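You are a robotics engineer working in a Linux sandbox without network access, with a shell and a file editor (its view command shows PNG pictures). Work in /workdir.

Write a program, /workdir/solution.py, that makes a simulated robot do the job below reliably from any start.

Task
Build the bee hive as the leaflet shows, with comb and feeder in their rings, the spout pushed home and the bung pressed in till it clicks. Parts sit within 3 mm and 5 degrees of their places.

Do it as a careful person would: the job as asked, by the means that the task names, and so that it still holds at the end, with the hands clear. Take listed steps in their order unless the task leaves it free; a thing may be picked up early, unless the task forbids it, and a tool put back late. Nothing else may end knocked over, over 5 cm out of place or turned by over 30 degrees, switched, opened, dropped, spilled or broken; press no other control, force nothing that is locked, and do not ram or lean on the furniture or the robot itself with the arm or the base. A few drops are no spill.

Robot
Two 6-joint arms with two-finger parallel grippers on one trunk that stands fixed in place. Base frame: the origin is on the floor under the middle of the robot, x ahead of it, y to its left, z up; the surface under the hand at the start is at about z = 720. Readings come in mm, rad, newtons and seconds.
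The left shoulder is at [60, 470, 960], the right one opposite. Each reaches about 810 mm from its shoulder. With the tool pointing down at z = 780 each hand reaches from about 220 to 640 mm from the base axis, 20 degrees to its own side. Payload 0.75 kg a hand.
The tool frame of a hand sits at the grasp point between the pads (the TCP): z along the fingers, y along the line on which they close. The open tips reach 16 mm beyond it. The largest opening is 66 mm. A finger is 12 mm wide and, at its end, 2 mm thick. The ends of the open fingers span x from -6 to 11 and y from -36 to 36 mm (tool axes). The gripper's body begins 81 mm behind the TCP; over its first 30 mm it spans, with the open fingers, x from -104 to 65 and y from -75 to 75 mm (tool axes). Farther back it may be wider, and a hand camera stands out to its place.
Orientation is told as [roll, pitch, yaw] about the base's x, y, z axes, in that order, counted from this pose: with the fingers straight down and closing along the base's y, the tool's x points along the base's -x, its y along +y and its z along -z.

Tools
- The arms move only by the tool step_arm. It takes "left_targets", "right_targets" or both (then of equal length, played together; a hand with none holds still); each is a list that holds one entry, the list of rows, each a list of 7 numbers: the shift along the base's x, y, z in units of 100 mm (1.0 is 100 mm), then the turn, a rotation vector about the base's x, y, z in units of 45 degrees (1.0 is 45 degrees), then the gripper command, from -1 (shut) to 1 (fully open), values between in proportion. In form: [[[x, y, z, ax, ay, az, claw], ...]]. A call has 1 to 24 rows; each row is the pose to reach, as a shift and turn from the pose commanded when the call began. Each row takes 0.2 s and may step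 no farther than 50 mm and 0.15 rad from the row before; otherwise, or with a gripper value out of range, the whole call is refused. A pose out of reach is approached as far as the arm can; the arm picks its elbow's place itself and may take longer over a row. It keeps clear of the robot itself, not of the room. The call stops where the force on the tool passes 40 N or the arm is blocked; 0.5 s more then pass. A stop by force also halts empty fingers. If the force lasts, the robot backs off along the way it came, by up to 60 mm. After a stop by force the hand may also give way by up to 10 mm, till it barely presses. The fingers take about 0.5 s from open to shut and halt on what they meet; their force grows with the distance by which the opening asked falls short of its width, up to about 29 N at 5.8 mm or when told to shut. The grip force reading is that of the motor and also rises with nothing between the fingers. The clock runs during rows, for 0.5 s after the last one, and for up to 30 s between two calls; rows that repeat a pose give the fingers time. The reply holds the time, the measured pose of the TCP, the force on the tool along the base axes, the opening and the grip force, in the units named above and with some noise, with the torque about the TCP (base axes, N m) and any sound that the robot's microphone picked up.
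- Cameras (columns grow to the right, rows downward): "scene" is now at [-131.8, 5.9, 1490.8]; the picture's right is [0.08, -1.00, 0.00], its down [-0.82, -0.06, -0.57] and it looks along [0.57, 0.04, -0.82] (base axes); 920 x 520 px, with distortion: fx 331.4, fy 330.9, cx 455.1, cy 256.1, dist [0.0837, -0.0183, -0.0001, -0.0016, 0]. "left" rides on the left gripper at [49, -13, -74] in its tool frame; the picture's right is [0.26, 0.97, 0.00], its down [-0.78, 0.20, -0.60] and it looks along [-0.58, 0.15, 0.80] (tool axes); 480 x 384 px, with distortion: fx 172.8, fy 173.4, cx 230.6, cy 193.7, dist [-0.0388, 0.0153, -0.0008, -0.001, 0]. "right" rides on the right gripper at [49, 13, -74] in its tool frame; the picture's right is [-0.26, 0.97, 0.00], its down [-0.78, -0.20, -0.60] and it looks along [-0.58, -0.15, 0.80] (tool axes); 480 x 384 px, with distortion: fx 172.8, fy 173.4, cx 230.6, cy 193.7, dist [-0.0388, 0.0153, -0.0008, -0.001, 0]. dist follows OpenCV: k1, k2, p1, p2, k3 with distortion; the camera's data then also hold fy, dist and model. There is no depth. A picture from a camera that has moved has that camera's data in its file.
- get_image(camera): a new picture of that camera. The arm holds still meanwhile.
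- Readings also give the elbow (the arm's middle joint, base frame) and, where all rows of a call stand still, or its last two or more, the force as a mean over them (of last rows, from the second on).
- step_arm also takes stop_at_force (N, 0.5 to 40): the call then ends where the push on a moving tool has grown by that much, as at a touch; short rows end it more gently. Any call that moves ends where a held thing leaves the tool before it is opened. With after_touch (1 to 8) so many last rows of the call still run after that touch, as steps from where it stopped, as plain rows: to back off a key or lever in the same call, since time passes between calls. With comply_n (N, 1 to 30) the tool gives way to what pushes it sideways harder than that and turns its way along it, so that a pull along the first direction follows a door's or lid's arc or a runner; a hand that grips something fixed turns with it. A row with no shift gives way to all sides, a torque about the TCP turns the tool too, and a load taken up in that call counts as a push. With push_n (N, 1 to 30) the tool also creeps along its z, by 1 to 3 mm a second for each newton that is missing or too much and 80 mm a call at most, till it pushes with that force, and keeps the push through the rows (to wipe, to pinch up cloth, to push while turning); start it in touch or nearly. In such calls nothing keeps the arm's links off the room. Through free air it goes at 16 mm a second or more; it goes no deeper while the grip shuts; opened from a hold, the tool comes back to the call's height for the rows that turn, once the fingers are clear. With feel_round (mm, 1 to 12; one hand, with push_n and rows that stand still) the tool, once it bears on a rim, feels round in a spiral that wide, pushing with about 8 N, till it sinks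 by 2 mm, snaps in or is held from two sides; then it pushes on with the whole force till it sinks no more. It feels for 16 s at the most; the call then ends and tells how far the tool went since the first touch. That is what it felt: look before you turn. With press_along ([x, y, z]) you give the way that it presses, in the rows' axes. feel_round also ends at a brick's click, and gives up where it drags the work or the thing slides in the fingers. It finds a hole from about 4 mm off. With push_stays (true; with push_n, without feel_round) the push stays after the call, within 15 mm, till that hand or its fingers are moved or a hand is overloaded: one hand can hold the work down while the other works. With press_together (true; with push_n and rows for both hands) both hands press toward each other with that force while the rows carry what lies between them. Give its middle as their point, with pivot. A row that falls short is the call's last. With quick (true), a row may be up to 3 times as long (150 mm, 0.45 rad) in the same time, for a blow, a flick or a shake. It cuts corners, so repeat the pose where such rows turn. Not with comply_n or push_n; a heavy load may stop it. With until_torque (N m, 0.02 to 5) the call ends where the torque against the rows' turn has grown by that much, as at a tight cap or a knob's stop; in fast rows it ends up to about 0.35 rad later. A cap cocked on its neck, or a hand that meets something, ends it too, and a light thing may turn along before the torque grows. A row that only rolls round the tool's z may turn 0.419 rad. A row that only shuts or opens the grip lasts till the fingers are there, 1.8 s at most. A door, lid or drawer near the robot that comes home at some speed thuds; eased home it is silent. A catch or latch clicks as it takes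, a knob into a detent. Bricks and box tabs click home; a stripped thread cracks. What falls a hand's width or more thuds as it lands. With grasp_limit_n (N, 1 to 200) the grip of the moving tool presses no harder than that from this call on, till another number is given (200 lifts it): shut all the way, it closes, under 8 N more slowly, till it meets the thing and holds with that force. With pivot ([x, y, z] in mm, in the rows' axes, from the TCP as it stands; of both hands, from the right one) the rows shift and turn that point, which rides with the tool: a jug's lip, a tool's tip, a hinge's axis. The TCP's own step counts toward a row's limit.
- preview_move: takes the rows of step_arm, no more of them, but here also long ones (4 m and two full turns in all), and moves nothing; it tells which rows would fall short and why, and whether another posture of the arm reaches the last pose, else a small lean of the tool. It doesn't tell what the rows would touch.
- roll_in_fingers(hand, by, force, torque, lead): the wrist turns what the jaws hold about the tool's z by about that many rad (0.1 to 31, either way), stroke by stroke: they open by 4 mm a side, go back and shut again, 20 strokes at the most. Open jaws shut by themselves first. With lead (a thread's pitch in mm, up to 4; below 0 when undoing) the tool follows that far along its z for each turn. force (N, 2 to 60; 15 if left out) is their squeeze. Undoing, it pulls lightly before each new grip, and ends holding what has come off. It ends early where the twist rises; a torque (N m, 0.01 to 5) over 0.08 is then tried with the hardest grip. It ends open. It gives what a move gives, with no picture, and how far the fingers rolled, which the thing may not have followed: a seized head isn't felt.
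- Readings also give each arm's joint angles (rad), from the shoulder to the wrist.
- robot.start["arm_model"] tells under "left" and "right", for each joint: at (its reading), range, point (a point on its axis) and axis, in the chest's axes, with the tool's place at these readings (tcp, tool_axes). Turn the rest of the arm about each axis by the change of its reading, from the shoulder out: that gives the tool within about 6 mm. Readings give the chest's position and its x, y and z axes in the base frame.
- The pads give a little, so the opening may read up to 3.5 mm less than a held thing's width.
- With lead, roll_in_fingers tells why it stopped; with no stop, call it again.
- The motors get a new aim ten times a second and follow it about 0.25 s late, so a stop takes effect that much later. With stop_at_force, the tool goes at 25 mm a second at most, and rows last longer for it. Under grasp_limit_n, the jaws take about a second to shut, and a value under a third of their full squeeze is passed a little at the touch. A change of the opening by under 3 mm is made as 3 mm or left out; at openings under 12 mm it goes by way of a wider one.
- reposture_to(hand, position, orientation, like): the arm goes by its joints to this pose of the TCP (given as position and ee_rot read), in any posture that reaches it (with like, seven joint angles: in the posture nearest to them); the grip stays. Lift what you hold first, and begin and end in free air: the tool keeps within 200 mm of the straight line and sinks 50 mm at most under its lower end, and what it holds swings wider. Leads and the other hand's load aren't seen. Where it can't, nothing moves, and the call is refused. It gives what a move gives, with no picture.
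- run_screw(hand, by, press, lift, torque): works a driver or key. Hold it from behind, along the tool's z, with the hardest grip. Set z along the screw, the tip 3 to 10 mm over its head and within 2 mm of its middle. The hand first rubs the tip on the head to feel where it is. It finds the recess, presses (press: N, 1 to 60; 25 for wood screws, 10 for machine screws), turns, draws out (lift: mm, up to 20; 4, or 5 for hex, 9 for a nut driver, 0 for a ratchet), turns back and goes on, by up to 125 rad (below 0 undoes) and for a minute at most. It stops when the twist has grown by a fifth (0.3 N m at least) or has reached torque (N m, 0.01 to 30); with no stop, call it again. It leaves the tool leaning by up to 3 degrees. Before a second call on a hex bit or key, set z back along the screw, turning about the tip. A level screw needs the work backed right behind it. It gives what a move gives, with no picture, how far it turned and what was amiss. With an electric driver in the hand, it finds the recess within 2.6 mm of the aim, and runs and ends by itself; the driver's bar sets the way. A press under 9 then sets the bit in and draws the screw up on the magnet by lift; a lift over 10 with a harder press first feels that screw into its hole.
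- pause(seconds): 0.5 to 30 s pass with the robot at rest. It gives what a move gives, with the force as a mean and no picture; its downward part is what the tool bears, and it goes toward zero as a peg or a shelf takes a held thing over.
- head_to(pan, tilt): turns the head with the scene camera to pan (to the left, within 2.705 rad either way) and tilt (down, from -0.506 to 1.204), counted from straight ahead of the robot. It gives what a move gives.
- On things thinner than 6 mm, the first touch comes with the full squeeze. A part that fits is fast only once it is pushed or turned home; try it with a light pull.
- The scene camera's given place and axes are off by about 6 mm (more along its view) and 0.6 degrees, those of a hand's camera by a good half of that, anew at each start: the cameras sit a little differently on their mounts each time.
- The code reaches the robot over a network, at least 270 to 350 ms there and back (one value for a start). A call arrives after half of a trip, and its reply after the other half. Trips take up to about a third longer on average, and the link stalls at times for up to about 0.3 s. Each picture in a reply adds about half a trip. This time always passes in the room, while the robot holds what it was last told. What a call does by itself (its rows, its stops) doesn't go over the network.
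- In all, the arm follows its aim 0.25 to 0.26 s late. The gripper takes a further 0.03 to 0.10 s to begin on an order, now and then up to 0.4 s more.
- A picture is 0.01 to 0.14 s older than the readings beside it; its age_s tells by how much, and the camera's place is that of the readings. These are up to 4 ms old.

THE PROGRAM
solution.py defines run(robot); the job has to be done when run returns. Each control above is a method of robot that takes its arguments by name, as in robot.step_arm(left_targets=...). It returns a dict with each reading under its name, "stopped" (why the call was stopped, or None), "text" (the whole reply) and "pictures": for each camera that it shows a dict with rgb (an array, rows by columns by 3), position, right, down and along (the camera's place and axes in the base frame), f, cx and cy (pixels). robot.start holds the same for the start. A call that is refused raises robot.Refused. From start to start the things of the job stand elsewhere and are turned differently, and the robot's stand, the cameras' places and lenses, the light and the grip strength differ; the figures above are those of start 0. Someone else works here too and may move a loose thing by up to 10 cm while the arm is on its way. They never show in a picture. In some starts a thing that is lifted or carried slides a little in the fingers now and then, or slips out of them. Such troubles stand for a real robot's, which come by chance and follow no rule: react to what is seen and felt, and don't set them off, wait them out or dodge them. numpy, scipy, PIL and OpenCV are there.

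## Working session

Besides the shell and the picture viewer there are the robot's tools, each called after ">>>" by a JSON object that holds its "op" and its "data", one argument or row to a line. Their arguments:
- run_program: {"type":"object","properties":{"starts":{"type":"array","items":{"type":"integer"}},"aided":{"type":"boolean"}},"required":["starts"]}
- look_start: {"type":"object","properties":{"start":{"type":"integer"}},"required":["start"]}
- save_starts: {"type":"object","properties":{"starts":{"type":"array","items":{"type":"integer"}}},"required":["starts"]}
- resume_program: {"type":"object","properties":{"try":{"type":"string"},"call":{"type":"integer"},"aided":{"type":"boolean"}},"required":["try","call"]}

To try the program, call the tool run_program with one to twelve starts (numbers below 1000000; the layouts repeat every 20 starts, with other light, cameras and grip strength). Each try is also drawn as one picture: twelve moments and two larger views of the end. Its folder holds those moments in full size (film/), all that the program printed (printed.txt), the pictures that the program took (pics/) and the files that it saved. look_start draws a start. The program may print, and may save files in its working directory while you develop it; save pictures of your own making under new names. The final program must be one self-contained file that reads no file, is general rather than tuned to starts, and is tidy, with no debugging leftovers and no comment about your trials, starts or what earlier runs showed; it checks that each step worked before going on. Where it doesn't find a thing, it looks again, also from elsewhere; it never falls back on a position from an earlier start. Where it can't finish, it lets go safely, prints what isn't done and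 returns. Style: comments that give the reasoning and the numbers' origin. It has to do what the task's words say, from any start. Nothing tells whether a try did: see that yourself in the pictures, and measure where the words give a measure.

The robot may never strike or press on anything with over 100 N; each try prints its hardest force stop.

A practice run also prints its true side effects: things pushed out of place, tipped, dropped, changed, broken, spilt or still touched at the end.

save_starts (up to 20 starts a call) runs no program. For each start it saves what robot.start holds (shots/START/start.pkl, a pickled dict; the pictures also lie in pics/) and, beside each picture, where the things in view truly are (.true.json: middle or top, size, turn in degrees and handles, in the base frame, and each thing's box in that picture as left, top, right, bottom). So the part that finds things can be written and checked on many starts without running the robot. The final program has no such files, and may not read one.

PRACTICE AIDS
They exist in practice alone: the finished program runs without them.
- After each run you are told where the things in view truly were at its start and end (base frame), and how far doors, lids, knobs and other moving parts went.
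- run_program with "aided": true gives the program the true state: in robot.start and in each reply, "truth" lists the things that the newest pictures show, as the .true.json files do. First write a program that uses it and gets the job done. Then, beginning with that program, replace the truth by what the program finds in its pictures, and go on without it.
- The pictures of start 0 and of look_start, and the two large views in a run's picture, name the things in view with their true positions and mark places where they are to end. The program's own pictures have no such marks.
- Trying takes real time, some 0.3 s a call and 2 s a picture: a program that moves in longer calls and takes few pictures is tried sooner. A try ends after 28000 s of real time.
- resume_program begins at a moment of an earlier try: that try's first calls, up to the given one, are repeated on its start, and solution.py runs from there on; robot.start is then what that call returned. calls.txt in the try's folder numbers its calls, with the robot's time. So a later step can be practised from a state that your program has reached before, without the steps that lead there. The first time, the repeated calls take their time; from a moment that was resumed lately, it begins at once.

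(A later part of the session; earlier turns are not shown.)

View /workdir/dev/v.png

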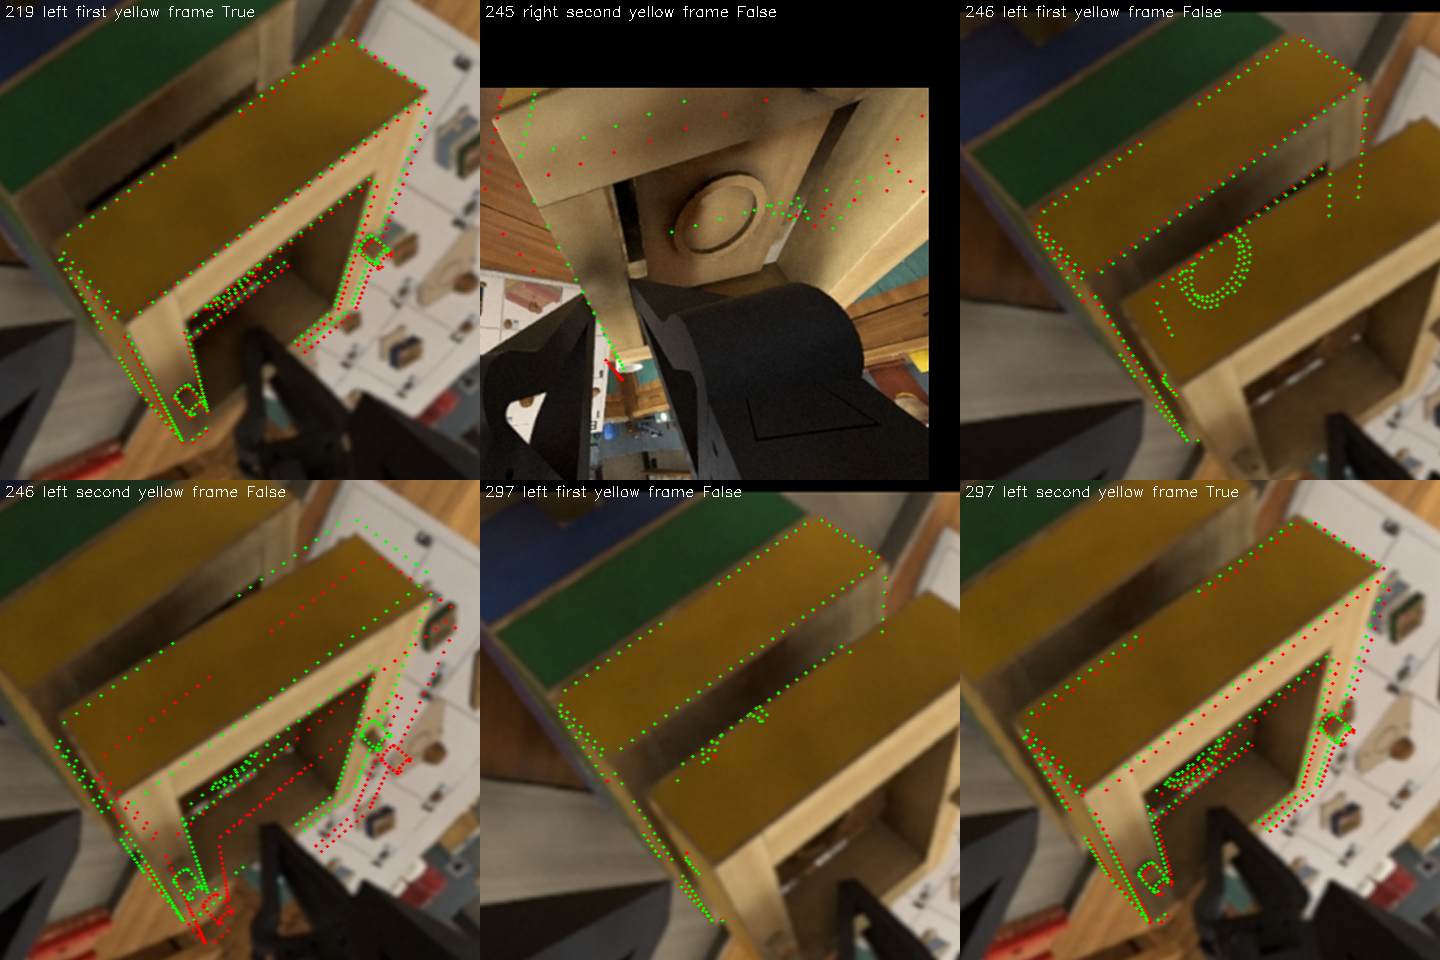

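```bash
cd /workdir/dev; cat > s1.py <<'E'
"""slip of held parts from the truth (aided runs): position of the part's centre in the read tool frame"""
from lib import *
for run in sys.argv[1:]:
    R=Run(run); held={}
    print('=====',run)
    for e in R.log:
        if e['kind']!='call' or 'truth' not in e['rep'] or e['f']=='get_image': continue
        rep=e['rep']
        for side in SIDES:
            T=read_pose(rep,side)
            if rep[side+'_gripper_force']>15 and rep[side+'_opening']>5:
                if side not in held:
                    ts=[t for t in rep['truth'] if t['name'] in NAMES and 'board' not in t['name']]
                    t=min(ts,key=lambda t:abs(norm((np.array(t['centre'])-T[:3,3])[:2])-(53 if 'frame' in t['name'] or 'lid' in t['name'] else 0))+abs(t['centre'][2]-T[2,3]+8))
                    held[side]=[t['name'],apply(inv(T),np.array(t['centre'])),[],rep['t'],rep[side+'_gripper_force'],np.degrees(np.arccos(-T[2,2]))]
                h=held[side]; ts=[t for t in rep['truth'] if t['name']==h[0]]
                if ts:
                    t=min(ts,key=lambda t:norm(apply(inv(T),np.array(t['centre']))-h[1]))
                    h[2].append('%d:%.0f/%d'%(rep['t']-h[3],norm(apply(inv(T),np.array(t['centre']))-h[1]),t['tilt']))
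            elif side in held:
                h=held.pop(side); print(e['n'],side,h[0],'F',h[4],'lean %.0f'%h[5],' '.join(h[2][:14]))
E
python3 s1.py 022_start56 022_start21 022_start33 022_start45
```

```text
===== 022_start56
45 left hive floor F 27.4 lean 20 0:0/0 3:3/0
68 left wax comb F 27.1 lean 4 0:0/0 1:1/0 7:0/0 13:3/0 16:3/0 19:3/0 20:3/0
94 left wax comb F 26.7 lean 7 0:0/0 1:0/0 7:0/0 10:3/10 15:4/18 18:5/4 24:5/4 29:5/1
119 left blue brood frame F 27.2 lean 3 0:0/0 1:0/0 7:0/0 13:6/1 18:7/1 22:7/0 25:6/1 30:6/0 32:6/0
166 left entrance spout F 26.6 lean 9 0:0/90 1:1/90 8:2/90 11:4/89 15:4/90 17:4/90 19:4/90 21:3/90 24:3/90 26:3/90 27:4/90 29:4/90 31:3/90 33:3/91
178 left entrance spout F 26.9 lean 7 0:0/90 1:0/90 3:0/90
199 left green riser frame F 27.6 lean 3 0:0/0 1:0/1 8:1/1 13:6/0 16:5/0 19:4/0 21:4/0
226 right yellow honey frame F 26.4 lean 28 0:0/0 1:1/1 7:1/1 13:10/1 17:10/1 20:9/0 25:9/1 27:10/0
253 right yellow honey frame F 26.8 lean 31 0:0/0 1:1/0 7:1/0 14:20/18 20:18/9 21:17/7 24:17/7 26:17/7 32:17/7 35:17/0 37:14/0
269 right yellow honey frame F 26.7 lean 31 0:0/0 1:0/0 7:1/0
311 right yellow honey frame F 26.8 lean 31 0:0/0 1:1/0 7:1/0 14:6/30 19:2/2 21:2/1 25:4/2 28:5/2 33:3/0 39:2/0 41:3/1 45:3/1 48:3/0 54:3/1
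339 right orange feeder F 26.8 lean 31 0:0/0 1:1/0 6:1/0 13:1/30 19:2/25 23:3/1 28:3/1 32:3/1 34:3/1
370 right hive lid F 27.1 lean 51 0:0/5 1:0/4 6:1/4 12:3/3 15:4/2 19:3/1 23:3/1 29:3/1 31:3/2
402 left cork bung F 27.2 lean 31 0:0/0 1:1/0 7:1/0 12:1/0 17:5/1 23:6/1 28:6/2 31:5/2 33:6/5 35:8/7 37:9/6 39:9/6 41:8/6
420 left cork bung F 27.2 lean 14 0:0/6 2:0/6 4:2/6 6:4/5 8:4/5
===== 022_start21
48 right cork bung F 31.3 lean 2 0:0/0 1:1/0 4:0/0 6:0/1 8:0/1
58 right hive floor F 31.4 lean 20 0:0/0 3:7/0
80 left wax comb F 30.7 lean 20 0:0/0 1:1/0 7:1/0 13:10/1 16:9/0 19:10/0 21:10/0
107 left blue brood frame F 31.2 lean 6 0:0/4 1:2/4 8:1/4 14:11/1 16:11/1 20:11/0 23:11/1 29:12/1 30:11/1
198 left entrance spout F 31.8 lean 10 0:0/90 1:1/90 9:0/90 13:8/89 17:8/89 19:8/89 21:8/89 22:9/89 24:8/89 26:9/90 29:8/90 32:8/89 34:8/90 36:8/90
276 left entrance spout F 30.6 lean 10 0:0/90 1:1/90 9:0/90 13:9/89 17:8/89 19:8/89 20:8/90 22:8/90 25:8/90 27:9/90 29:8/90 31:8/90 32:8/90 34:7/90
316 left entrance spout F 30.8 lean 10 0:0/90 1:1/90 9:0/90 14:9/89 17:9/90 19:9/90 21:9/90 23:9/90 25:8/90 27:9/90 29:8/90 32:8/90 34:9/90 36:9/90
328 right entrance spout F 31.0 lean 9 0:0/90 1:1/89 3:1/89
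351 left green riser frame F 30.9 lean 22 0:0/0 1:0/0 7:1/1 13:10/1 16:10/0 19:10/0 21:9/0
378 right yellow honey frame F 30.9 lean 12 0:0/0 1:0/0 7:0/0 13:3/0 16:4/0 19:4/0 21:4/0
406 right yellow honey frame F 30.8 lean 3 0:0/0 1:0/0 6:1/0 13:4/1 15:5/0 19:5/0 22:9/0 23:10/0
425 right orange feeder F 30.7 lean 40 0:0/3 1:1/3 7:9/3 9:9/1 11:8/1
448 right orange feeder F 31.1 lean 9 0:0/0 1:1/0 6:0/0 13:5/0 17:4/0 20:4/0 22:4/0
475 right hive lid F 31.2 lean 3 0:0/5 1:1/5 7:1/5 13:7/2 15:7/0 19:7/0 22:7/0 24:7/1
504 right cork bung F 30.7 lean 9 0:0/0 1:1/0 6:1/0 13:5/0 16:6/1 19:5/1 21:5/1 23:4/0 25:5/0 27:6/0
===== 022_start33
47 right cork bung F 33.3 lean 2 0:0/0 1:1/1 5:1/1 7:2/1 9:2/1
59 right hive floor F 33.1 lean 2 0:0/0 5:2/0 9:2/0
85 left wax comb F 33.1 lean 42 0:0/0 1:1/0 7:1/0 13:4/4 15:4/1 18:3/1 21:3/1 22:4/1
113 left blue brood frame F 33.0 lean 38 0:0/0 1:1/0 6:1/0 12:8/1 17:8/1 19:7/0 25:8/0 26:7/0
156 left entrance spout F 32.9 lean 8 0:0/90 2:1/90 9:1/90 15:7/89 18:7/90 20:7/89 21:8/90 24:7/90 26:7/90 29:7/91
171 right entrance spout F 33.1 lean 2 0:0/91 2:1/91 3:1/91
193 left green riser frame F 33.2 lean 38 0:0/0 1:1/0 7:1/0 12:8/1 15:7/0 18:8/0 24:7/1 25:8/0
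220 right yellow honey frame F 33.4 lean 11 0:0/0 1:1/0 8:1/0 14:6/1 15:6/1 19:6/0 22:5/0 24:6/0
248 right yellow honey frame F 32.7 lean 2 0:0/0 1:1/0 7:1/0 13:5/0 15:6/0 19:6/0 22:6/0 27:6/0 29:6/0
272 right orange feeder F 33.1 lean 2 0:0/0 1:1/0 7:1/0 13:4/0 18:3/1 21:4/0 22:3/0
298 right hive lid F 32.4 lean 2 0:0/0 1:1/0 7:1/0 13:5/0 16:5/0 19:5/0 22:6/1 27:5/1 29:6/0
326 right cork bung F 33.4 lean 2 0:0/0 1:1/0 7:1/0 12:4/1 16:4/1 19:3/0 21:4/1 23:4/0 25:5/0 27:5/0
===== 022_start45
43 left hive floor F 31.7 lean 12 0:0/0 5:11/0 9:14/0
53 left hive floor F 31.5 lean 2 0:0/0 3:2/0
78 left wax comb F 32.0 lean 2 0:0/0 1:1/1 6:0/2 13:6/1 15:6/1 19:5/1 21:6/1 23:6/0
106 left blue brood frame F 31.7 lean 4 0:0/5 1:0/5 8:1/5 9:1/5 16:10/1 20:9/1 23:10/0 25:10/0
133 left entrance spout F 32.0 lean 11 0:0/90 1:0/90
```

```bash
cd /workdir/dev; cp -r ../src ../src_022; cat > t.py <<'E'
from ed import *
# ---- rig
span('f_rig.py','    def press(self, side, force):','    def grip(', '''    def press(self, side, T, force, reach=0):
        """Presses down with the tips, by leading the joints till their springs give that force.

        Under load the hand drifts aside, so 2 N a mm steer it back over the pose T.
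        Strokes of the wrist then free what has wedged.
        """
        q, tips = self.world.q[side], 16 * Z
        drift = (apply(self.world.pose(side), tips) - apply(T, tips)) * (1, 1, 0)
        load = -force * Z - np.clip(2 * drift, -5, 5)
        lead = load @ jacobian(side, q, apply(forward(side, q), tips))[:3] / STIFFNESS
        sag, play = self.slack(side, q)
        command = q + sag + lead + np.clip(lead, -play, play)
        rocking = [stroked(side, command, tips, stroke) for stroke in star(reach)[4:12] if reach]
        self.command(side, [*np.linspace(self.aim[side], command, 4)[1:], *rocking], hold=3)

''')
span('f_rig.py','    def wiggle(self','    def travel(', '''    def wiggle(self, side, poses, point, strokes):
        """Makes for the poses while the wrist strokes a point, one stroke to each pose."""
        on_tool, path = apply(inv(self.world.pose(side)), point), [inverse(side, T) for T in poses]
        if any(q is None for q in path):
            raise Setback(f'the {side} arm cannot go there')
        self.drive(side, [stroked(side, q, on_tool, stroke) for q, stroke in zip(path, strokes)], False, 1)

''')
sub('f_rig.py','''class Rig:
''','''def stroked(side, q, point, stroke):
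    """The posture with the wrist turned so that a point of the tool makes a level stroke.

    The wrist has little play, unlike the big joints. A stroke is (x, y, turn about z),
    the turn counted by its way at a frame's pegs, some 50 mm from the middle.
    """
    J = jacobian(side, q, apply(forward(side, q), point))[[0, 1, 5], 3:] * [[1], [1], [50]]
    return q + np.r_[0, 0, 0, np.linalg.pinv(J, 0.05) @ stroke]


def star(reach):
    """Ten growing strokes, out and back through the middle in ever new directions."""
    return [out * reach * min(1, (k + 2) / 6) * np.array([np.cos(2.4 * k), np.sin(2.4 * k), 0.3 * (k % 3 - 1)])
            for k in range(10) for out in (1, 0)]


class Rig:
''')
# ---- job
span('g_job.py','# A spout that misses','LEANS =','')
sub('g_job.py','''            self.world.loosen(name, spread(5, 3))
            raise''','''            self.world.loosen(name, spread(5, 3))
            self.source.pop(name, None)
            raise''')
sub('g_job.py','''        world.slip(name, 1.5)
        if not self.see(side, name) | self.see(watcher, name):
            raise Setback(f'the {name} is not to be seen in the hand')
        return side
''','''        if not self.look_again(side, name) | self.see(side, name):
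            raise Setback(f'the {name} is not to be seen in the hand')
        return side
''')
span('g_job.py','    def rub(self','    def draw_back(','''    def rub(self, side, name, reach):
        """Strokes a part that stands on the rim of its seat, so that it is bound to come over it."""
        T, strokes = self.tool_at(name, GUIDE[name] - 5), star(reach)
        self.wiggle(side, [T] * len(strokes), self.world.pose(name)[:3, 3], strokes)

    def look_again(self, side, name):
        """Measures a held part anew, as it may have slid; tells whether the watching hand saw it."""
        world, picture = self.world, self.picture(other_side(side))
        world.loosen('floor', SLID)
        self.see_hive(picture)
        for amount in (1.5, 4, 8):
            world.slip(name, amount)
            if world.track(picture, name):
                return True
        return False

''')
span('g_job.py','    def start_spout(','    def look_over(','''    def start_spout(self, side):
        """Sets the spout's nose into the entrance, where it sticks.

        It has to come within 0.7 mm, finer than the arm can aim. So it is drawn
        down the wall in a zigzag of 0.6 mm pitch, while the arm's spring bears on it.
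        The light hive gives way to a push, so a miss feels like a hit. But if the
        nose is in, the hive follows when the hand draws back.
        """
        world, watcher, heights = self.world, other_side(side), np.linspace(2.7, -2.1, 9).repeat(2)
        for _ in range(5):
            self.slide(side, self.tool_at('spout', SPOUT_SHANK + 4, heights[0]), 4)
            self.see(side, 'spout')
            self.slide(side, self.tool_at('spout', SPOUT_SHANK - 4, heights[0]), 2, free=False)
            across = 2.5 * self.seat('spout')[:3, 1] * (1, 1, 0)
            self.wiggle(side, [self.tool_at('spout', SPOUT_SHANK - 6 + 0.8 * height, height) for height in heights],
                        world.pose('spout')[:3, 3], itertools.cycle([across, across, -across, -across]))
            self.slide(side, self.tool_at('spout', SPOUT_SHANK + 3), 2, free=False)
            world.loosen('floor', spread((2, 6, 0), (0, 0, 2)))
            if not self.see_hive(self.picture(watcher)):
                raise Setback('the hive is not where it was')
            if self.to_go('spout')[2] < SPOUT_SHANK + 1:
                self.slide(side, shift(*-4 * self.seat('spout')[:3, 2]) @ world.pose(side), 2, free=False)
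                world.loosen('floor', spread((1, 3, 0), (0, 0, 1)))
                self.see_hive(self.picture(watcher))
                return
        raise Setback('the spout does not find the entrance')

    def start_bung(self, side):
        """Sets the bung into its hole, with no more force than the pads are sure to pass on."""
        self.clicked = False
        for _ in range(4):
            self.touch(side, 'bung')
            for reach in (0, 3, 5):
                if reach:
                    self.rub(side, 'bung', reach)
                for force in (6, 12, 0):
                    self.press(side, self.tool_at('bung', 0), force)
                if self.clicked or self.to_go('bung')[2] < BUNG_SHANK - 4:
                    return
            if self.look_again(side, 'bung') and self.to_go('bung')[2] < BUNG_SHANK - 2:
                return
            self.draw_back(side, 'bung')
        raise Setback('the bung does not find its hole')

    def push_bung(self):
        """Presses on the bung's head with the shut fingertips, ever harder till it clicks."""
        world = self.world
        top = SEATS['bung'][1][2, 3] + BUNG_H + max(self.to_go('bung')[2], 0)
        choices = [tiptoe((0, 0, top), azimuth, lean) for azimuth in AROUND for lean in LEANS[1:-1]]
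        side, G, _ = self.plan('lid', (choices, 0), ignore=['bung'])
        self.park(other_side(side))
        T = self.reach(side, 'lid', G, 0, near=8)
        self.slide(side, shift(0, 0, -2) @ T, 4, free=False)
        for force in range(12, 34, 3):
            # The click comes 2 mm before the end. At a reading of 40 N the robot would stop.
            clicked = self.clicked
            self.press(side, T, force, reach=2 * (force > 12))
            if clicked or self.reply[f'{side}_wrist_force'][2] > 34:
                break
        self.press(side, T, 0)
        self.lift(side, 45)
        self.grip(side, FULL_OPENING)
        if not self.clicked:
            raise Setback('the bung has not clicked')
        world.put('bung', 'lid', SEATS['bung'][1], spread((0.5, 0.5, 1.5), 1))
        self.look_over('bung', [side])

''')
sub('g_job.py','''    def tool_at(self, name, depth, stray=(0, 0)):
        """The tool's pose that holds the part so far before its seat."""
        return self.seat(name) @ shift(*stray, depth) @ inv(self.world.local[name])
''','''    def tool_at(self, name, depth, rise=0):
        """The tool's pose that holds the part so far before its seat."""
        return shift(0, 0, rise) @ self.seat(name) @ shift(0, 0, depth) @ inv(self.world.local[name])
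''')
span('g_job.py',"        elif name == 'bung':\n            if self.sticks(name):","        elif not self.seated(name):",'''        elif name == 'bung':
            if not self.sticks(name) or self.to_go(name)[2] > BUNG_SHANK - 1.5:
                side = self.fetch(name)
                self.start_bung(side)
                self.release(side, name)
            self.push_bung()
''')
sub('g_job.py','''        self.slide(side, shift(*15 * world.pose('spout')[:3, 2]) @ shift(0, 0, -0.5) @ T, 4, free=False)
''','''        axis = world.pose('spout')[:3, 2]
        aim = goal = shift(*17 * axis) @ T
        for _ in range(3):      # the tips' friction on the chocks holds the hand back
            self.slide(side, aim, 4, free=False)
            short = (goal - world.pose(side))[:3, 3] @ axis
            if short < 2.5:
                break
            aim = shift(*short * axis) @ aim
''')
sub('g_job.py','''                print(f'Setback: {setback}')
        return False
''','''                print(f'Setback: {setback}')
                self.inspected.clear()
        return False
''')
sub('dev/wrap.py',"lambda s, r, side, f: note('  press', f, s.world.pose(side)[:3, 3].round(1), s.reply.get(side + '_mean force'))","lambda s, r, side, T, f, **k: note('  press', f, (s.world.pose(side) - T)[:3, 3].round(1), s.reply.get(side + '_mean force'))")
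E
python3 t.py; grep -n "take_hold" ../src/*.py; python3 mk.py 5 022_start21 5
```

```text
../src/g_job.py:292:    def take_hold(self, side, name, G):
../src/g_job.py:302:        self.take_hold(side, name, G)
resume 022_start21 call 115
```

>>> {"op": "resume_program", "data": {
  "try": "022_start21",
  "call": 115,
  "aided": true
}}

```text
start 21: the program ran to its end; ended at 417 s after 66 calls; force stops 0; side effects: none; picture: runs/023_start21/film.png
truly, at the start (base frame, mm): hive floor middle [513.0, -39.0, 738.0], turned -90.0 degrees; wax comb middle [577.0, 289.0, 744.0], turned 177.0 degrees; blue brood frame middle [421.0, 400.0, 761.0], turned 111.0 degrees; entrance spout middle [379.0, 148.0, 739.0], turned -91.0 degrees; green riser frame middle [513.0, 139.0, 756.0], turned 154.0 degrees; yellow honey frame middle [540.0, -197.0, 753.0], turned 88.0 degrees; yellow honey frame middle [384.0, -314.0, 753.0], turned 95.0 degrees; orange feeder middle [648.0, -96.0, 734.0], turned 117.0 degrees; hive lid middle [426.0, -479.0, 743.0], turned -82.0 degrees; cork bung middle [393.0, -95.0, 734.0], turned -122.0 degrees; brood board middle [468.0, 221.0, 735.0], turned -91.0 degrees; honey board middle [488.0, -315.0, 735.0], turned -92.0 degrees
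truly, at the end (base frame, mm): hive floor middle [395.0, -33.0, 738.0], turned -150.0 degrees; wax comb middle [403.0, -47.0, 762.0], turned 100.0 degrees; blue brood frame middle [402.0, -47.0, 781.0], turned -150.0 degrees; entrance spout middle [368.0, 13.0, 767.0], turned -151.0 degrees; green riser frame middle [513.0, 139.0, 756.0], turned 154.0 degrees; yellow honey frame middle [540.0, -197.0, 753.0], turned 88.0 degrees; yellow honey frame middle [408.0, -333.0, 753.0], turned 95.0 degrees; orange feeder middle [648.0, -96.0, 734.0], turned 117.0 degrees; hive lid middle [426.0, -479.0, 743.0], turned -82.0 degrees; cork bung middle [370.0, -214.0, 742.0], turned -123.0 degrees; corn mill crank middle [510.0, -729.0, 905.0], turned to -0.0 degrees (shut 0.0, open 360.0); honey board middle [488.0, -315.0, 735.0], turned -92.0 degrees
truly, parts that move: corn mill crank turns from 0 (shut) to 360 (open) degrees: -0 at the start, -0 to -0 on the way, -0 at the end
Setback: the spout is not seated
real 133 s, cpu 10 s, calls 181 | [179]   miss spout [-0.2 -0.3  0.7] 1.03
```

```bash
cd /workdir/dev; ./n.sh 023 0 9999; python3 h4.py 023 130 181; python3 t2.py 023 138 150 'entrance spout' 'blue brood frame'
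```

```text
[115] === step 5 ('spout',) t=268 cpu=0
[115]   to_go spout [-31.6  92.8 123. ]
[115] plan spout left G [17.  0. 27.] z [-1.  0. -0.] goal [396. 150. 739.]
[121]   settle left False [ 1.7 -1.5 -0.7]
[123] grip left (0, 10) 20.60 8.20
[125] grip left (34,) 33.60 0.00
[126] plan spout left G [ 9.  0. 35.] z [-0.98  0.   -0.17] goal [378.  -2. 770.]
[131] grip left (0, 200) 20.50 31.10
[143]   to_go spout [-1.5  0.8 13.5]
[146] grip left (34,) 33.50 0.00
[149]   to_go spout [-1.7  0.2 12.9]
[149] plan blue frame right G [ -2. -74.  31.] z [-0.17  0.   -0.98] goal [399. -42. 746.]
[156]   settle right False [ 0.2 -0.3  1.5]
[158] grip right (0,) 56.20 31.20
[160] grip right (0,) 54.00 31.10
[161] grip right (66.0,) 65.90 0.00
[163]   miss spout [-0.5 -0.8  9.3] 2.60
[163] SETBACK the spout is not seated
[165] === step 5 ('spout',) t=373 cpu=8
[167]   to_go spout [-0.8  0.3  9.9]
[167] plan blue frame right G [ -2. -72.  31.] z [-0.17  0.   -0.98] goal [401. -45. 746.]
[174] grip right (0,) 45.50 31.40
[176] grip right (0,) 45.30 30.90
[177] grip right (57.3,) 57.30 0.10
[179]   miss spout [-0.2 -0.3  0.7] 1.03
134 get_ right true side -62.9 up -7.0 togo 120.4 yaw 60 tilt 90 hive [403.0, -45.0] -150.0 z [751.0, 774.0]
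136 get_ right true side -1.0 up -1.0 togo 37.2 yaw 0 tilt 89 hive [403.0, -45.0] -150.0 z [756.0, 779.0] | est side -0.3 up -1.7 togo 37.6 axis [0.3 0.3]
137 get_ left true side -0.5 up -1.0 togo 36.3 yaw 0 tilt 89 hive [403.0, -45.0] -150.0 z [756.0, 780.0] | est side -0.3 up -1.0 togo 37.2 axis [0.5 0.6]
139 get_ left true side -0.8 up 2.0 togo 18.8 yaw 0 tilt 90 hive [403.0, -45.0] -150.0 z [759.0, 782.0] | est side -0.3 up 2.3 togo 20.2 axis [-0.  0.]
143 get_ right true side 0.5 up -2.0 togo 12.6 yaw -1 tilt 91 hive [401.0, -42.0] -150.0 z [755.0, 780.0]
145 get_ right true side -0.9 up -2.0 togo 13.0 yaw -1 tilt 92 hive [402.0, -44.0] -150.0 z [755.0, 779.0]
148 get_ left true side -0.9 up -2.0 togo 13.0 yaw -1 tilt 92 hive [402.0, -44.0] -150.0 z [755.0, 779.0] | est side -0.8 up -2.2 togo 12.8 axis [-1.2 -1.4]
149 get_ right true side -0.9 up -2.0 togo 13.0 yaw -1 tilt 92 hive [402.0, -44.0] -150.0 z [755.0, 779.0] | est side -0.8 up -2.2 togo 12.9 axis [-1.2 -1.5]
152 get_ right true side -0.9 up -2.0 togo 13.0 yaw -1 tilt 92 hive [402.0, -44.0] -150.0 z [755.0, 779.0]
163 get_ right true side 0.8 up -4.0 togo 8.2 yaw -2 tilt 102 hive [404.0, -47.0] -150.0 z [747.0, 782.0] | est side 1.4 up -1.3 togo 9.2 axis [ 1.7 -2. ]
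165 get_ scene true side 0.8 up -4.0 togo 8.2 yaw -2 tilt 102 hive [404.0, -47.0] -150.0 z [747.0, 782.0]
167 get_ left true side 0.8 up -4.0 togo 8.2 yaw -2 tilt 102 hive [404.0, -47.0] -150.0 z [747.0, 782.0] | est side -0.2 up -3.4 togo 9.8 axis [ 0.2 -6.8]
170 get_ right true side 0.8 up -4.0 togo 8.2 yaw -2 tilt 102 hive [404.0, -47.0] -150.0 z [747.0, 782.0]
179 get_ right true side -0.6 up -2.0 togo 0.5 yaw -1 tilt 90 hive [402.0, -47.0] -150.0 z [754.0, 781.0] | est side 0.6 up 0.1 togo 0.7 axis [0.7 0.7]
181 get_ scene true side -0.6 up -2.0 togo 0.5 yaw -1 tilt 90 hive [402.0, -47.0] -150.0 z [754.0, 781.0]
138 step_arm  315.0 [([360.0, 31.0, 771.0], 90, -150.0), ([403.0, -45.0, 781.0], 0, -150.0)] [352.7, 35.4, 783.2] 20.5 [-1.9, 3.4, 0.7] None
139 get_image left None [([360.0, 31.0, 771.0], 90, -150.0), ([403.0, -45.0, 781.0], 0, -150.0)] None None None None
140 step_arm  317.9 [([362.0, 26.0, 769.0], 89, -150.0), ([404.0, -45.0, 781.0], 0, -150.0)] [354.4, 30.2, 781.5] 20.5 [-2.8, 5.6, 0.4] None
141 step_arm  322.8 [([365.0, 21.0, 767.0], 91, -151.0), ([405.0, -49.0, 781.0], 0, -150.0)] [356.9, 25.1, 779.4] 20.5 [-4.9, 7.3, 5.3] None
142 step_arm  325.2 [([360.0, 28.0, 767.0], 91, -151.0), ([401.0, -42.0, 781.0], 0, -150.0)] [352.6, 32.6, 779.7] 20.5 [3.6, -6.1, -2.8] None
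143 get_image right None [([360.0, 28.0, 767.0], 91, -151.0), ([401.0, -42.0, 781.0], 0, -150.0)] None None None None
144 step_arm  327.9 [([362.0, 27.0, 767.0], 92, -151.0), ([402.0, -44.0, 781.0], 0, -150.0)] [354.1, 31.0, 778.8] 20.5 [-3.9, 7.4, 3.4] None
145 get_image right None [([362.0, 27.0, 767.0], 92, -151.0), ([402.0, -44.0, 781.0], 0, -150.0)] None None None None
146 step_arm  330.5 [([362.0, 27.0, 767.0], 92, -151.0), ([402.0, -44.0, 781.0], 0, -150.0)] [354.5, 29.2, 778.9] 33.5 [-1.0, 2.3, -0.2] None
147 step_arm  332.5 [([362.0, 27.0, 767.0], 92, -151.0), ([402.0, -44.0, 781.0], 0, -150.0)] [353.3, 29.9, 817.2] 33.5 [-0.7, 0.6, -2.2] None
148 get_image left None [([362.0, 27.0, 767.0], 92, -151.0), ([402.0, -44.0, 781.0], 0, -150.0)] None None None None
149 get_image right None [([362.0, 27.0, 767.0], 92, -151.0), ([402.0, -44.0, 781.0], 0, -150.0)] None None None None
150 step_arm  338.8 [([362.0, 27.0, 767.0], 92, -151.0), ([402.0, -44.0, 781.0], 0, -150.0)] [285.5, 460.0, 1079.2] 33.5 [2.1, -0.3, 0.9] None
```

```bash
cd /workdir/dev; sed -i "s/e\['rep'\].get('left_position'),e\['rep'\].get('left_opening'),e\['rep'\].get('left_wrist_force')/e['rep'].get(S+'_position'),e['rep'].get(S+'_opening'),e['rep'].get(S+'_wrist_force')/; s/^R=Run/S=os.environ.get('S','left'); R=Run/" t2.py; S=right python3 t2.py 023 151 178 'entrance spout' 'blue brood frame'; ./n.sh 023 149 180 all | grep -v "track.*ok"; python3 rp.py 023 134:blue 148:spout 149:spout 163:spout 167:spout 179:spout
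```

```text
151 step_arm  343.7 [([362.0, 27.0, 767.0], 92, -151.0), ([402.0, -44.0, 781.0], 0, -150.0)] [359.6, 13.0, 830.7] 66.0 [0.2, 1.3, 1.4] None
152 get_image right None [([362.0, 27.0, 767.0], 92, -151.0), ([402.0, -44.0, 781.0], 0, -150.0)] None None None None
153 step_arm  346.3 [([362.0, 27.0, 767.0], 92, -151.0), ([402.0, -44.0, 781.0], 0, -150.0)] [363.7, 13.3, 799.2] 66.0 [-2.9, -5.0, 1.4] None
154 step_arm  347.7 [([362.0, 27.0, 767.0], 92, -151.0), ([402.0, -44.0, 781.0], 0, -150.0)] [366.3, 14.1, 799.0] 66.0 [-1.9, -2.3, 0.0] None
155 step_arm  349.1 [([362.0, 27.0, 767.0], 92, -151.0), ([402.0, -44.0, 781.0], 0, -150.0)] [365.5, 14.5, 802.8] 66.0 [2.1, 4.0, -1.2] None
156 step_arm  350.6 [([362.0, 27.0, 767.0], 92, -151.0), ([402.0, -44.0, 781.0], 0, -150.0)] [365.1, 13.1, 803.1] 66.0 [1.1, 1.9, -1.4] None
157 step_arm  352.6 [([363.0, 26.0, 762.0], 109, -155.0), ([402.0, -44.0, 781.0], 0, -150.0)] [370.3, 14.4, 777.7] 66.0 [-3.9, -3.5, 1.1] None
158 step_arm  358.9 [([365.0, 23.0, 762.0], 109, -155.0), ([404.0, -44.0, 781.0], 0, -150.0)] [371.3, 14.8, 777.2] 56.2 [-1.5, -1.2, 3.8] None
159 step_arm  360.7 [([364.0, 21.0, 763.0], 108, -154.0), ([403.0, -46.0, 782.0], 0, -150.0)] [370.3, 12.8, 777.9] 56.1 [2.3, 7.8, -1.2] None
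160 step_arm  362.6 [([365.0, 20.0, 763.0], 108, -154.0), ([403.0, -46.0, 785.0], 3, -150.0)] [370.7, 11.6, 779.8] 54.0 [1.5, 6.7, -0.3] None
161 step_arm  364.3 [([365.0, 20.0, 764.0], 104, -153.0), ([404.0, -47.0, 781.0], 0, -150.0)] [374.2, 8.0, 779.9] 65.9 [-0.9, -0.5, -0.3] None
162 step_arm  366.8 [([365.0, 19.0, 765.0], 102, -152.0), ([404.0, -47.0, 781.0], 0, -150.0)] [373.3, 7.3, 847.2] 65.9 [-0.4, -0.1, -2.3] None
163 get_image right None [([365.0, 19.0, 765.0], 102, -152.0), ([404.0, -47.0, 781.0], 0, -150.0)] None None None None
164 step_arm  372.7 [([365.0, 19.0, 765.0], 102, -152.0), ([404.0, -47.0, 781.0], 0, -150.0)] [275.8, -464.0, 1079.2] 65.9 [2.3, 0.4, 1.5] None
165 get_image scene None [([365.0, 19.0, 765.0], 102, -152.0), ([404.0, -47.0, 781.0], 0, -150.0)] None None None None
166 step_arm  379.1 [([365.0, 19.0, 765.0], 102, -152.0), ([404.0, -47.0, 781.0], 0, -150.0)] [275.2, -464.4, 1078.7] 65.9 [2.2, 0.6, 0.7] None
167 get_image left None [([365.0, 19.0, 765.0], 102, -152.0), ([404.0, -47.0, 781.0], 0, -150.0)] None None None None
168 step_arm  385.2 [([365.0, 19.0, 765.0], 102, -152.0), ([404.0, -47.0, 781.0], 0, -150.0)] [274.8, -464.5, 1078.4] 65.9 [2.0, 0.6, 1.7] None
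169 step_arm  390.3 [([365.0, 19.0, 765.0], 102, -152.0), ([404.0, -47.0, 781.0], 0, -150.0)] [360.3, 5.1, 832.1] 65.9 [-2.5, -4.4, 0.0] None
170 get_image right None [([365.0, 19.0, 765.0], 102, -152.0), ([404.0, -47.0, 781.0], 0, -150.0)] None None None None
171 step_arm  393.0 [([365.0, 19.0, 765.0], 102, -152.0), ([404.0, -47.0, 781.0], 0, -150.0)] [369.0, 8.2, 800.2] 65.9 [-3.9, -5.6, 0.3] None
172 step_arm  394.4 [([365.0, 19.0, 765.0], 102, -152.0), ([404.0, -47.0, 781.0], 0, -150.0)] [368.6, 9.5, 799.8] 65.9 [-3.4, -5.4, 0.0] None
173 step_arm  396.3 [([365.0, 19.0, 765.0], 102, -152.0), ([404.0, -47.0, 781.0], 0, -150.0)] [373.6, 13.1, 777.8] 65.9 [-1.5, -1.3, 1.2] None
174 step_arm  402.5 [([369.0, 15.0, 767.0], 91, -151.0), ([403.0, -44.0, 781.0], 0, -150.0)] [375.9, 11.1, 776.8] 45.5 [-2.9, -4.3, 4.4] None
175 step_arm  404.4 [([368.0, 13.0, 767.0], 90, -151.0), ([402.0, -47.0, 781.0], 0, -150.0)] [375.1, 8.7, 777.2] 45.4 [4.6, 7.4, -2.6] None
176 step_arm  405.8 [([368.0, 13.0, 767.0], 90, -151.0), ([402.0, -47.0, 781.0], 0, -150.0)] [375.0, 8.5, 777.2] 45.3 [3.3, 7.2, -2.3] None
177 step_arm  407.4 [([368.0, 13.0, 767.0], 90, -151.0), ([402.0, -47.0, 781.0], 0, -150.0)] [375.5, 6.4, 777.1] 57.3 [1.8, 3.8, -1.1] None
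178 step_arm  409.9 [([368.0, 13.0, 767.0], 90, -151.0), ([402.0, -47.0, 781.0], 0, -150.0)] [374.7, 6.2, 844.5] 57.3 [0.5, -0.2, -2.0] None
[149]   track right spout FAIL met 0.00 sc 0.00 sh 0.00 chi -1
[149]   to_go spout [-1.7  0.2 12.9]
[149] plan blue frame right G [ -2. -74.  31.] z [-0.17  0.   -0.98] goal [399. -42. 746.]
[156]   settle right False [ 0.2 -0.3  1.5]
[158] grip right (0,) 56.20 31.20
[160] grip right (0,) 54.00 31.10
[161] grip right (66.0,) 65.90 0.00
[163]   miss spout [-0.5 -0.8  9.3] 2.60
[163] SETBACK the spout is not seated
[165] === step 5 ('spout',) t=373 cpu=8
[167]   to_go spout [-0.8  0.3  9.9]
[167] plan blue frame right G [ -2. -72.  31.] z [-0.17  0.   -0.98] goal [401. -45. 746.]
[172]   settle right True [ 0.7  0.7 -1.6]
[174] grip right (0,) 45.50 31.40
[176] grip right (0,) 45.30 30.90
[177] grip right (57.3,) 57.30 0.10
[179]   miss spout [-0.2 -0.3  0.7] 1.03
```

View /workdir/dev/v.png

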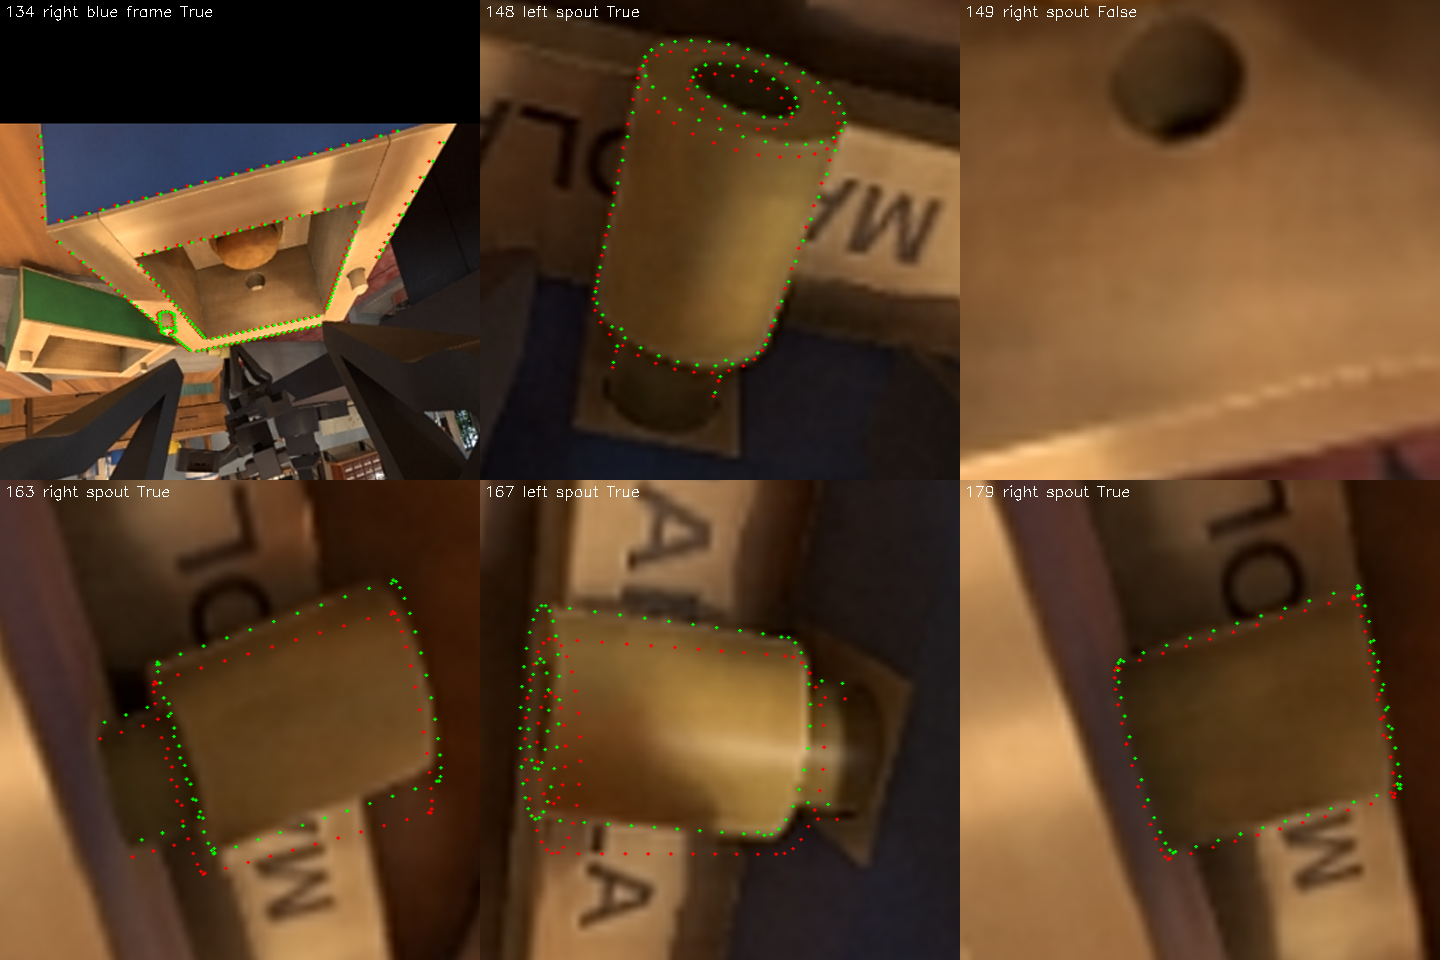

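```bash
cd /workdir/dev; cat > s2.py <<'E'
"""height of the blue frame's hole from close pictures: rectified front face"""
from lib import *
tiles=[]
for run in ['022_start21','022_start33','022_start56','022_start45']:
    R=Run(run); best=[]
    for e in R.tracks:
        if e['name']=='blue frame' and e['cam']!='scene' and e.get('ok') and e['n']<135:
            eye=inv(e['T'])[:3,3]; v=eye-(0,-HALF,23)
            if v[1]<0: best.append((-v[1]/norm(v)**2,e))
    for s,e in sorted(best,key=first)[::-1][:3]:
        p=R.pic(e['n']); T=e['T']; k=8
        xs,zs=np.meshgrid(np.arange(-20,20,1/k),np.arange(42,-3,-1/k))
        uv=p.pixels(apply(T,np.dstack([xs,0*xs-HALF,zs])))
        im=np.clip(p.sample(uv)[:,:,::-1]*1.6,0,255).astype(np.uint8).copy()
        for z in (15,23,31): cv2.line(im,(0,(42-z)*k),(60,(42-z)*k),(0,255,0),1)
        for a in np.arange(0,6.28,.3): cv2.circle(im,(int((20+7.2*np.cos(a))*k),int((42-23-7.2*np.sin(a))*k)),1,(0,0,255),-1)
        cv2.putText(im,f"{run[-2:]} {e['n']}",(4,16),0,.5,(255,255,255),1); tiles.append(im)
while len(tiles)%4: tiles.append(tiles[0]*0)
cv2.imwrite('v.png',np.vstack([np.hstack(tiles[i:i+4]) for i in range(0,len(tiles),4)]))
E
python3 s2.py
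```

```text
(no output)
```

View /workdir/dev/v.png

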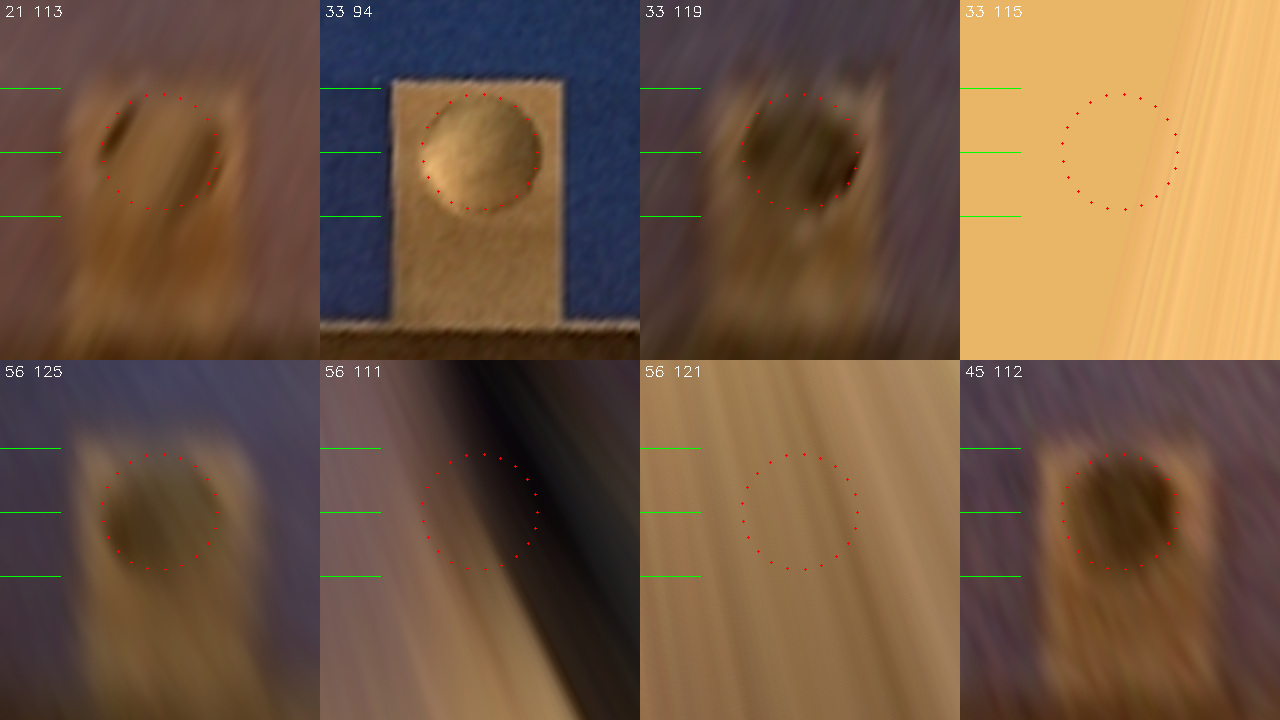

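```bash
cd /workdir/dev; cat > t.py <<'E'
from ed import *
sub('b_shapes.py','HOLE_Z = 23.0 ','HOLE_Z = 22.4 ')
sub('b_shapes.py','circle(0, 0, 0, 7.2, Z)','circle(0, 0, 0, 7.4, Z)')
sub('g_job.py','np.linspace(2.7, -2.1, 9)','np.linspace(3.6, -1.8, 10)')
sub('g_job.py','SPOUT_SHANK - 6 + 0.8 * height','SPOUT_SHANK - 6.5 + 0.7 * height')
sub('e_world.py','''    def untwin(self''','''    def follow(self, picture, name):
        """Tracks a held part. Where that fails, it allows for ever more of a slide."""
        P = self.P.copy()
        for amount in (0, 4, 8):
            self.slip(name, amount)
            if self.track(picture, name):
                return True
        self.P = P
        return False

    def untwin(self''')
sub('g_job.py','''        self.see_hive(picture)
        return self.world.track(picture, name)
''','''        self.see_hive(picture)
        return (self.world.follow if self.world.parent[name] in SIDES else self.world.track)(picture, name)
''')
span('g_job.py','    def look_again(','    def draw_back(','''    def look_again(self, side, name):
        """Measures a held part anew, as it may have slid; tells whether the watching hand saw it."""
        self.world.slip(name, 1.5)
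        self.world.loosen('floor', SLID)
        return self.see(other_side(side), name)

''')
sub('g_job.py','''        world.track(self.picture(side), name)
        T = self.tool_for''','''        world.follow(self.picture(side), name)
        T = self.tool_for''')
span('g_job.py','        width = home + max(','        left = world.opening','''        width = home + max(self.to_go('spout')[2], 0)
        choices = [grasp((0, 6 - INNER - FULL_OPENING / 2, HOLE_Z), azimuth, lean)
                   for azimuth in (0, 180) for lean in LEANS]
        side, G, _ = self.plan('blue frame', (choices, width), ignore=['spout'])
        self.park(other_side(side))
        T = self.reach(side, 'blue frame', G, FULL_OPENING, near=28)
        # The inner finger goes down along the wall, for the outer one to clear the spout.
        inward = world.pose('floor')[:3, 1]
        self.slide(side, shift(*-7 * inward) @ T @ shift(0, 0, -28), 3, free=False)
        self.slide(side, shift(*-7 * inward) @ T, 6, free=False)
        for span in (width, home):      # the hand keeps midway between the wall and the spout's end
            self.slide(side, shift(*((FULL_OPENING - span) / 2 - 6) * inward) @ T, 2, free=False)
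            self.grip(side, 0)
''')
E
python3 t.py; sed -n '/def push_spout/,/def confirm/p' ../src/g_job.py
```

```text
    def push_spout(self):
        """Pushes the spout home with one finger while the other backs the wall from inside.

        So the light hive bears no net force and stays where it is.
        """
        world = self.world
        home = HALF - INNER + SPOUT_LENGTH - SPOUT_SHANK
        width = home + max(self.to_go('spout')[2], 0)
        choices = [grasp((0, 6 - INNER - FULL_OPENING / 2, HOLE_Z), azimuth, lean)
                   for azimuth in (0, 180) for lean in LEANS]
        side, G, _ = self.plan('blue frame', (choices, width), ignore=['spout'])
        self.park(other_side(side))
        T = self.reach(side, 'blue frame', G, FULL_OPENING, near=28)
        # The inner finger goes down along the wall, for the outer one to clear the spout.
        inward = world.pose('floor')[:3, 1]
        self.slide(side, shift(*-7 * inward) @ T @ shift(0, 0, -28), 3, free=False)
        self.slide(side, shift(*-7 * inward) @ T, 6, free=False)
        for span in (width, home):      # the hand keeps midway between the wall and the spout's end
            self.slide(side, shift(*((FULL_OPENING - span) / 2 - 6) * inward) @ T, 2, free=False)
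            self.grip(side, 0)
        left = world.opening[side] - home
        if left < -5:
            raise Setback('the spout is not in the entrance')
        world.put('spout', 'blue frame', SEATS['spout'][1] @ shift(0, 0, max(left, 0)), spread((0.5, 0.5, 1.5), 1))
        self.grip(side, min(home + left + 12, FULL_OPENING))
        self.lift(side, 70)
        world.loosen('floor', spread((3, 3, 0), (0, 0, 2)))
        self.look_over('spout', [side])

    def confirm(self, name):
```

```bash
cd /workdir/dev; cat mock.sh; cat mock.py
```

```text
export OMP_NUM_THREADS=1 OPENBLAS_NUM_THREADS=1; python3 mock.py 0 1 2 3 4 5 6 7 8 9 > o1 2>&1 & sleep 1; python3 mock.py 10 11 12 13 14 15 16 17 18 19 > o2 2>&1; wait; cat o1 o2
from lib import *
import built,traceback
from scipy.spatial.transform import Rotation as Rot
def layout(s):
    st,W=shot(s)
    for c in ('left','right'):
        for n,T in true_poses(json.load(open(f'/workdir/shots/{s}/pics/000_{c}.true.json'))['things']).items():
            if n not in W and 'yellow' not in n: W[n]=T
    for n in W:
        if 'frame' in n or n=='lid': W[n][2,3]=np.clip(W[n][2,3],720,728)
    return st,W
class Fake:
    class Refused(Exception): pass
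    def __init__(s,st): s.start=st; s.T={h:read_pose(st,h) for h in SIDES}; s.o={h:66. for h in SIDES}; s.t=0; s.n=0; s.width=10; s.pics=0; s.low=1e9
    def rep(s):
        r=dict(stopped=None,text='',heard='snap',t=s.t); s.n+=1
        for h in SIDES:
            r[h+'_position']=s.T[h][:3,3]; r[h+'_ee_rot']=Rot.from_matrix((s.T[h]@inv(DOWN))[:3,:3]).as_euler('xyz'); r[h+'_opening']=s.o[h]
            q=inverse(h,s.T[h]); r[h+'_joint angles']=np.insert(q,2,0); r[h+'_wrist_force']=r[h+'_mean force']=np.zeros(3); r[h+'_gripper_force']=0
        return r
    def head_to(s,**k): return s.rep()
    def pause(s,**k): return s.rep()
    def step_arm(s,**k):
        for h in SIDES:
            rows=k.get(h+'_targets')
            if rows:
                A=s.T[h]; last=A; assert len(rows[0])<=24
                for r in rows[0]:
                    T=pose(rot(np.array(r[3:6])*45*DEG)@A[:3,:3],A[:3,3]+100*np.array(r[:3])); x=twist(inv(last)@T); assert norm(x[:3])<50 and norm(x[3:])<.15,x; last=T; s.t+=.2
                    assert -1<=r[6]<=1
                s.T[h]=last; o=(r[6]+1)*33; s.o[h]=s.width if o==0 else o; s.t+=.8
        return s.rep()
class Pic:
    def __init__(s,c): s.camera=c
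class Si:
    def match(s,*a): return (1,None)
    def edges(s,*a): return ([0]*30,1)
def go(s,verbose=False):
    st,W=layout(s)
    if len(W)<12: print(s,'incomplete',set(SHAPES)-set(W))
    Rig.slack=lambda r,s,q:(np.zeros(6),np.full(6,1e-9)); bot=Fake(st)
    def pic(self,c): bot.pics+=1; return Pic(c)
    Rig.picture=pic; World.track=lambda *a:True; World.sight=lambda *a:Si(); World.stand=lambda *a:True
    job=Job(bot); job.world.put('scene camera',None,np.eye(4),spread(1,1))
    for n,T in W.items(): job.world.put(n,None,T,spread(1,1))
    job.world.search=lambda *a,**k:[]
    def reach(side,name,G,*a,**k):
        bot.width=46 if name=='blue frame' and job.world.parent[name] else 0 if job.world.parent[name] else grasps(name)[1]; out.append('%s:%s%d'%(name[:3] if 'yel' not in name else 'yel',side[0],np.degrees(np.arccos(min(1,-(job.world.pose(name)@G)[2,2]))).round())); return Job.reach(job,side,name,G,*a,**k)
    job.start_spout=lambda side:job.slide(side,job.tool_at('spout',14))
    job.press_bung=lambda side:job.slide(side,job.tool_at('bung',0))
    job.reach=reach; out=[]; t0=time.time()
    extra(job,bot)
    for i,(_,step) in enumerate(job.steps()):
        nm=getattr(step,'args',[None])[0]
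        if nm in SHAPES and nm not in W: job.world.put(nm,*SEATS[nm],spread(1,1)); job.built.append(nm); continue
        for n in SEATS:
            if n not in W: job.inspected.add(n)
        try: job.overview(); step()
        except Exception as e:
            out.append('FAIL %s %s'%(i,e if isinstance(e,Setback) and not verbose else traceback.format_exc()[-900:])); break
        if i==0: job.world.P*=1e-3
    print(s,'cpu %.0f sim %.0f calls %d pics %d'%(time.time()-t0,bot.t,bot.n,bot.pics),' '.join(out),flush=True)
def extra(job,bot): pass
if __name__=='__main__':
    for s in map(int,sys.argv[1:]): go(s,len(sys.argv)==2)
```

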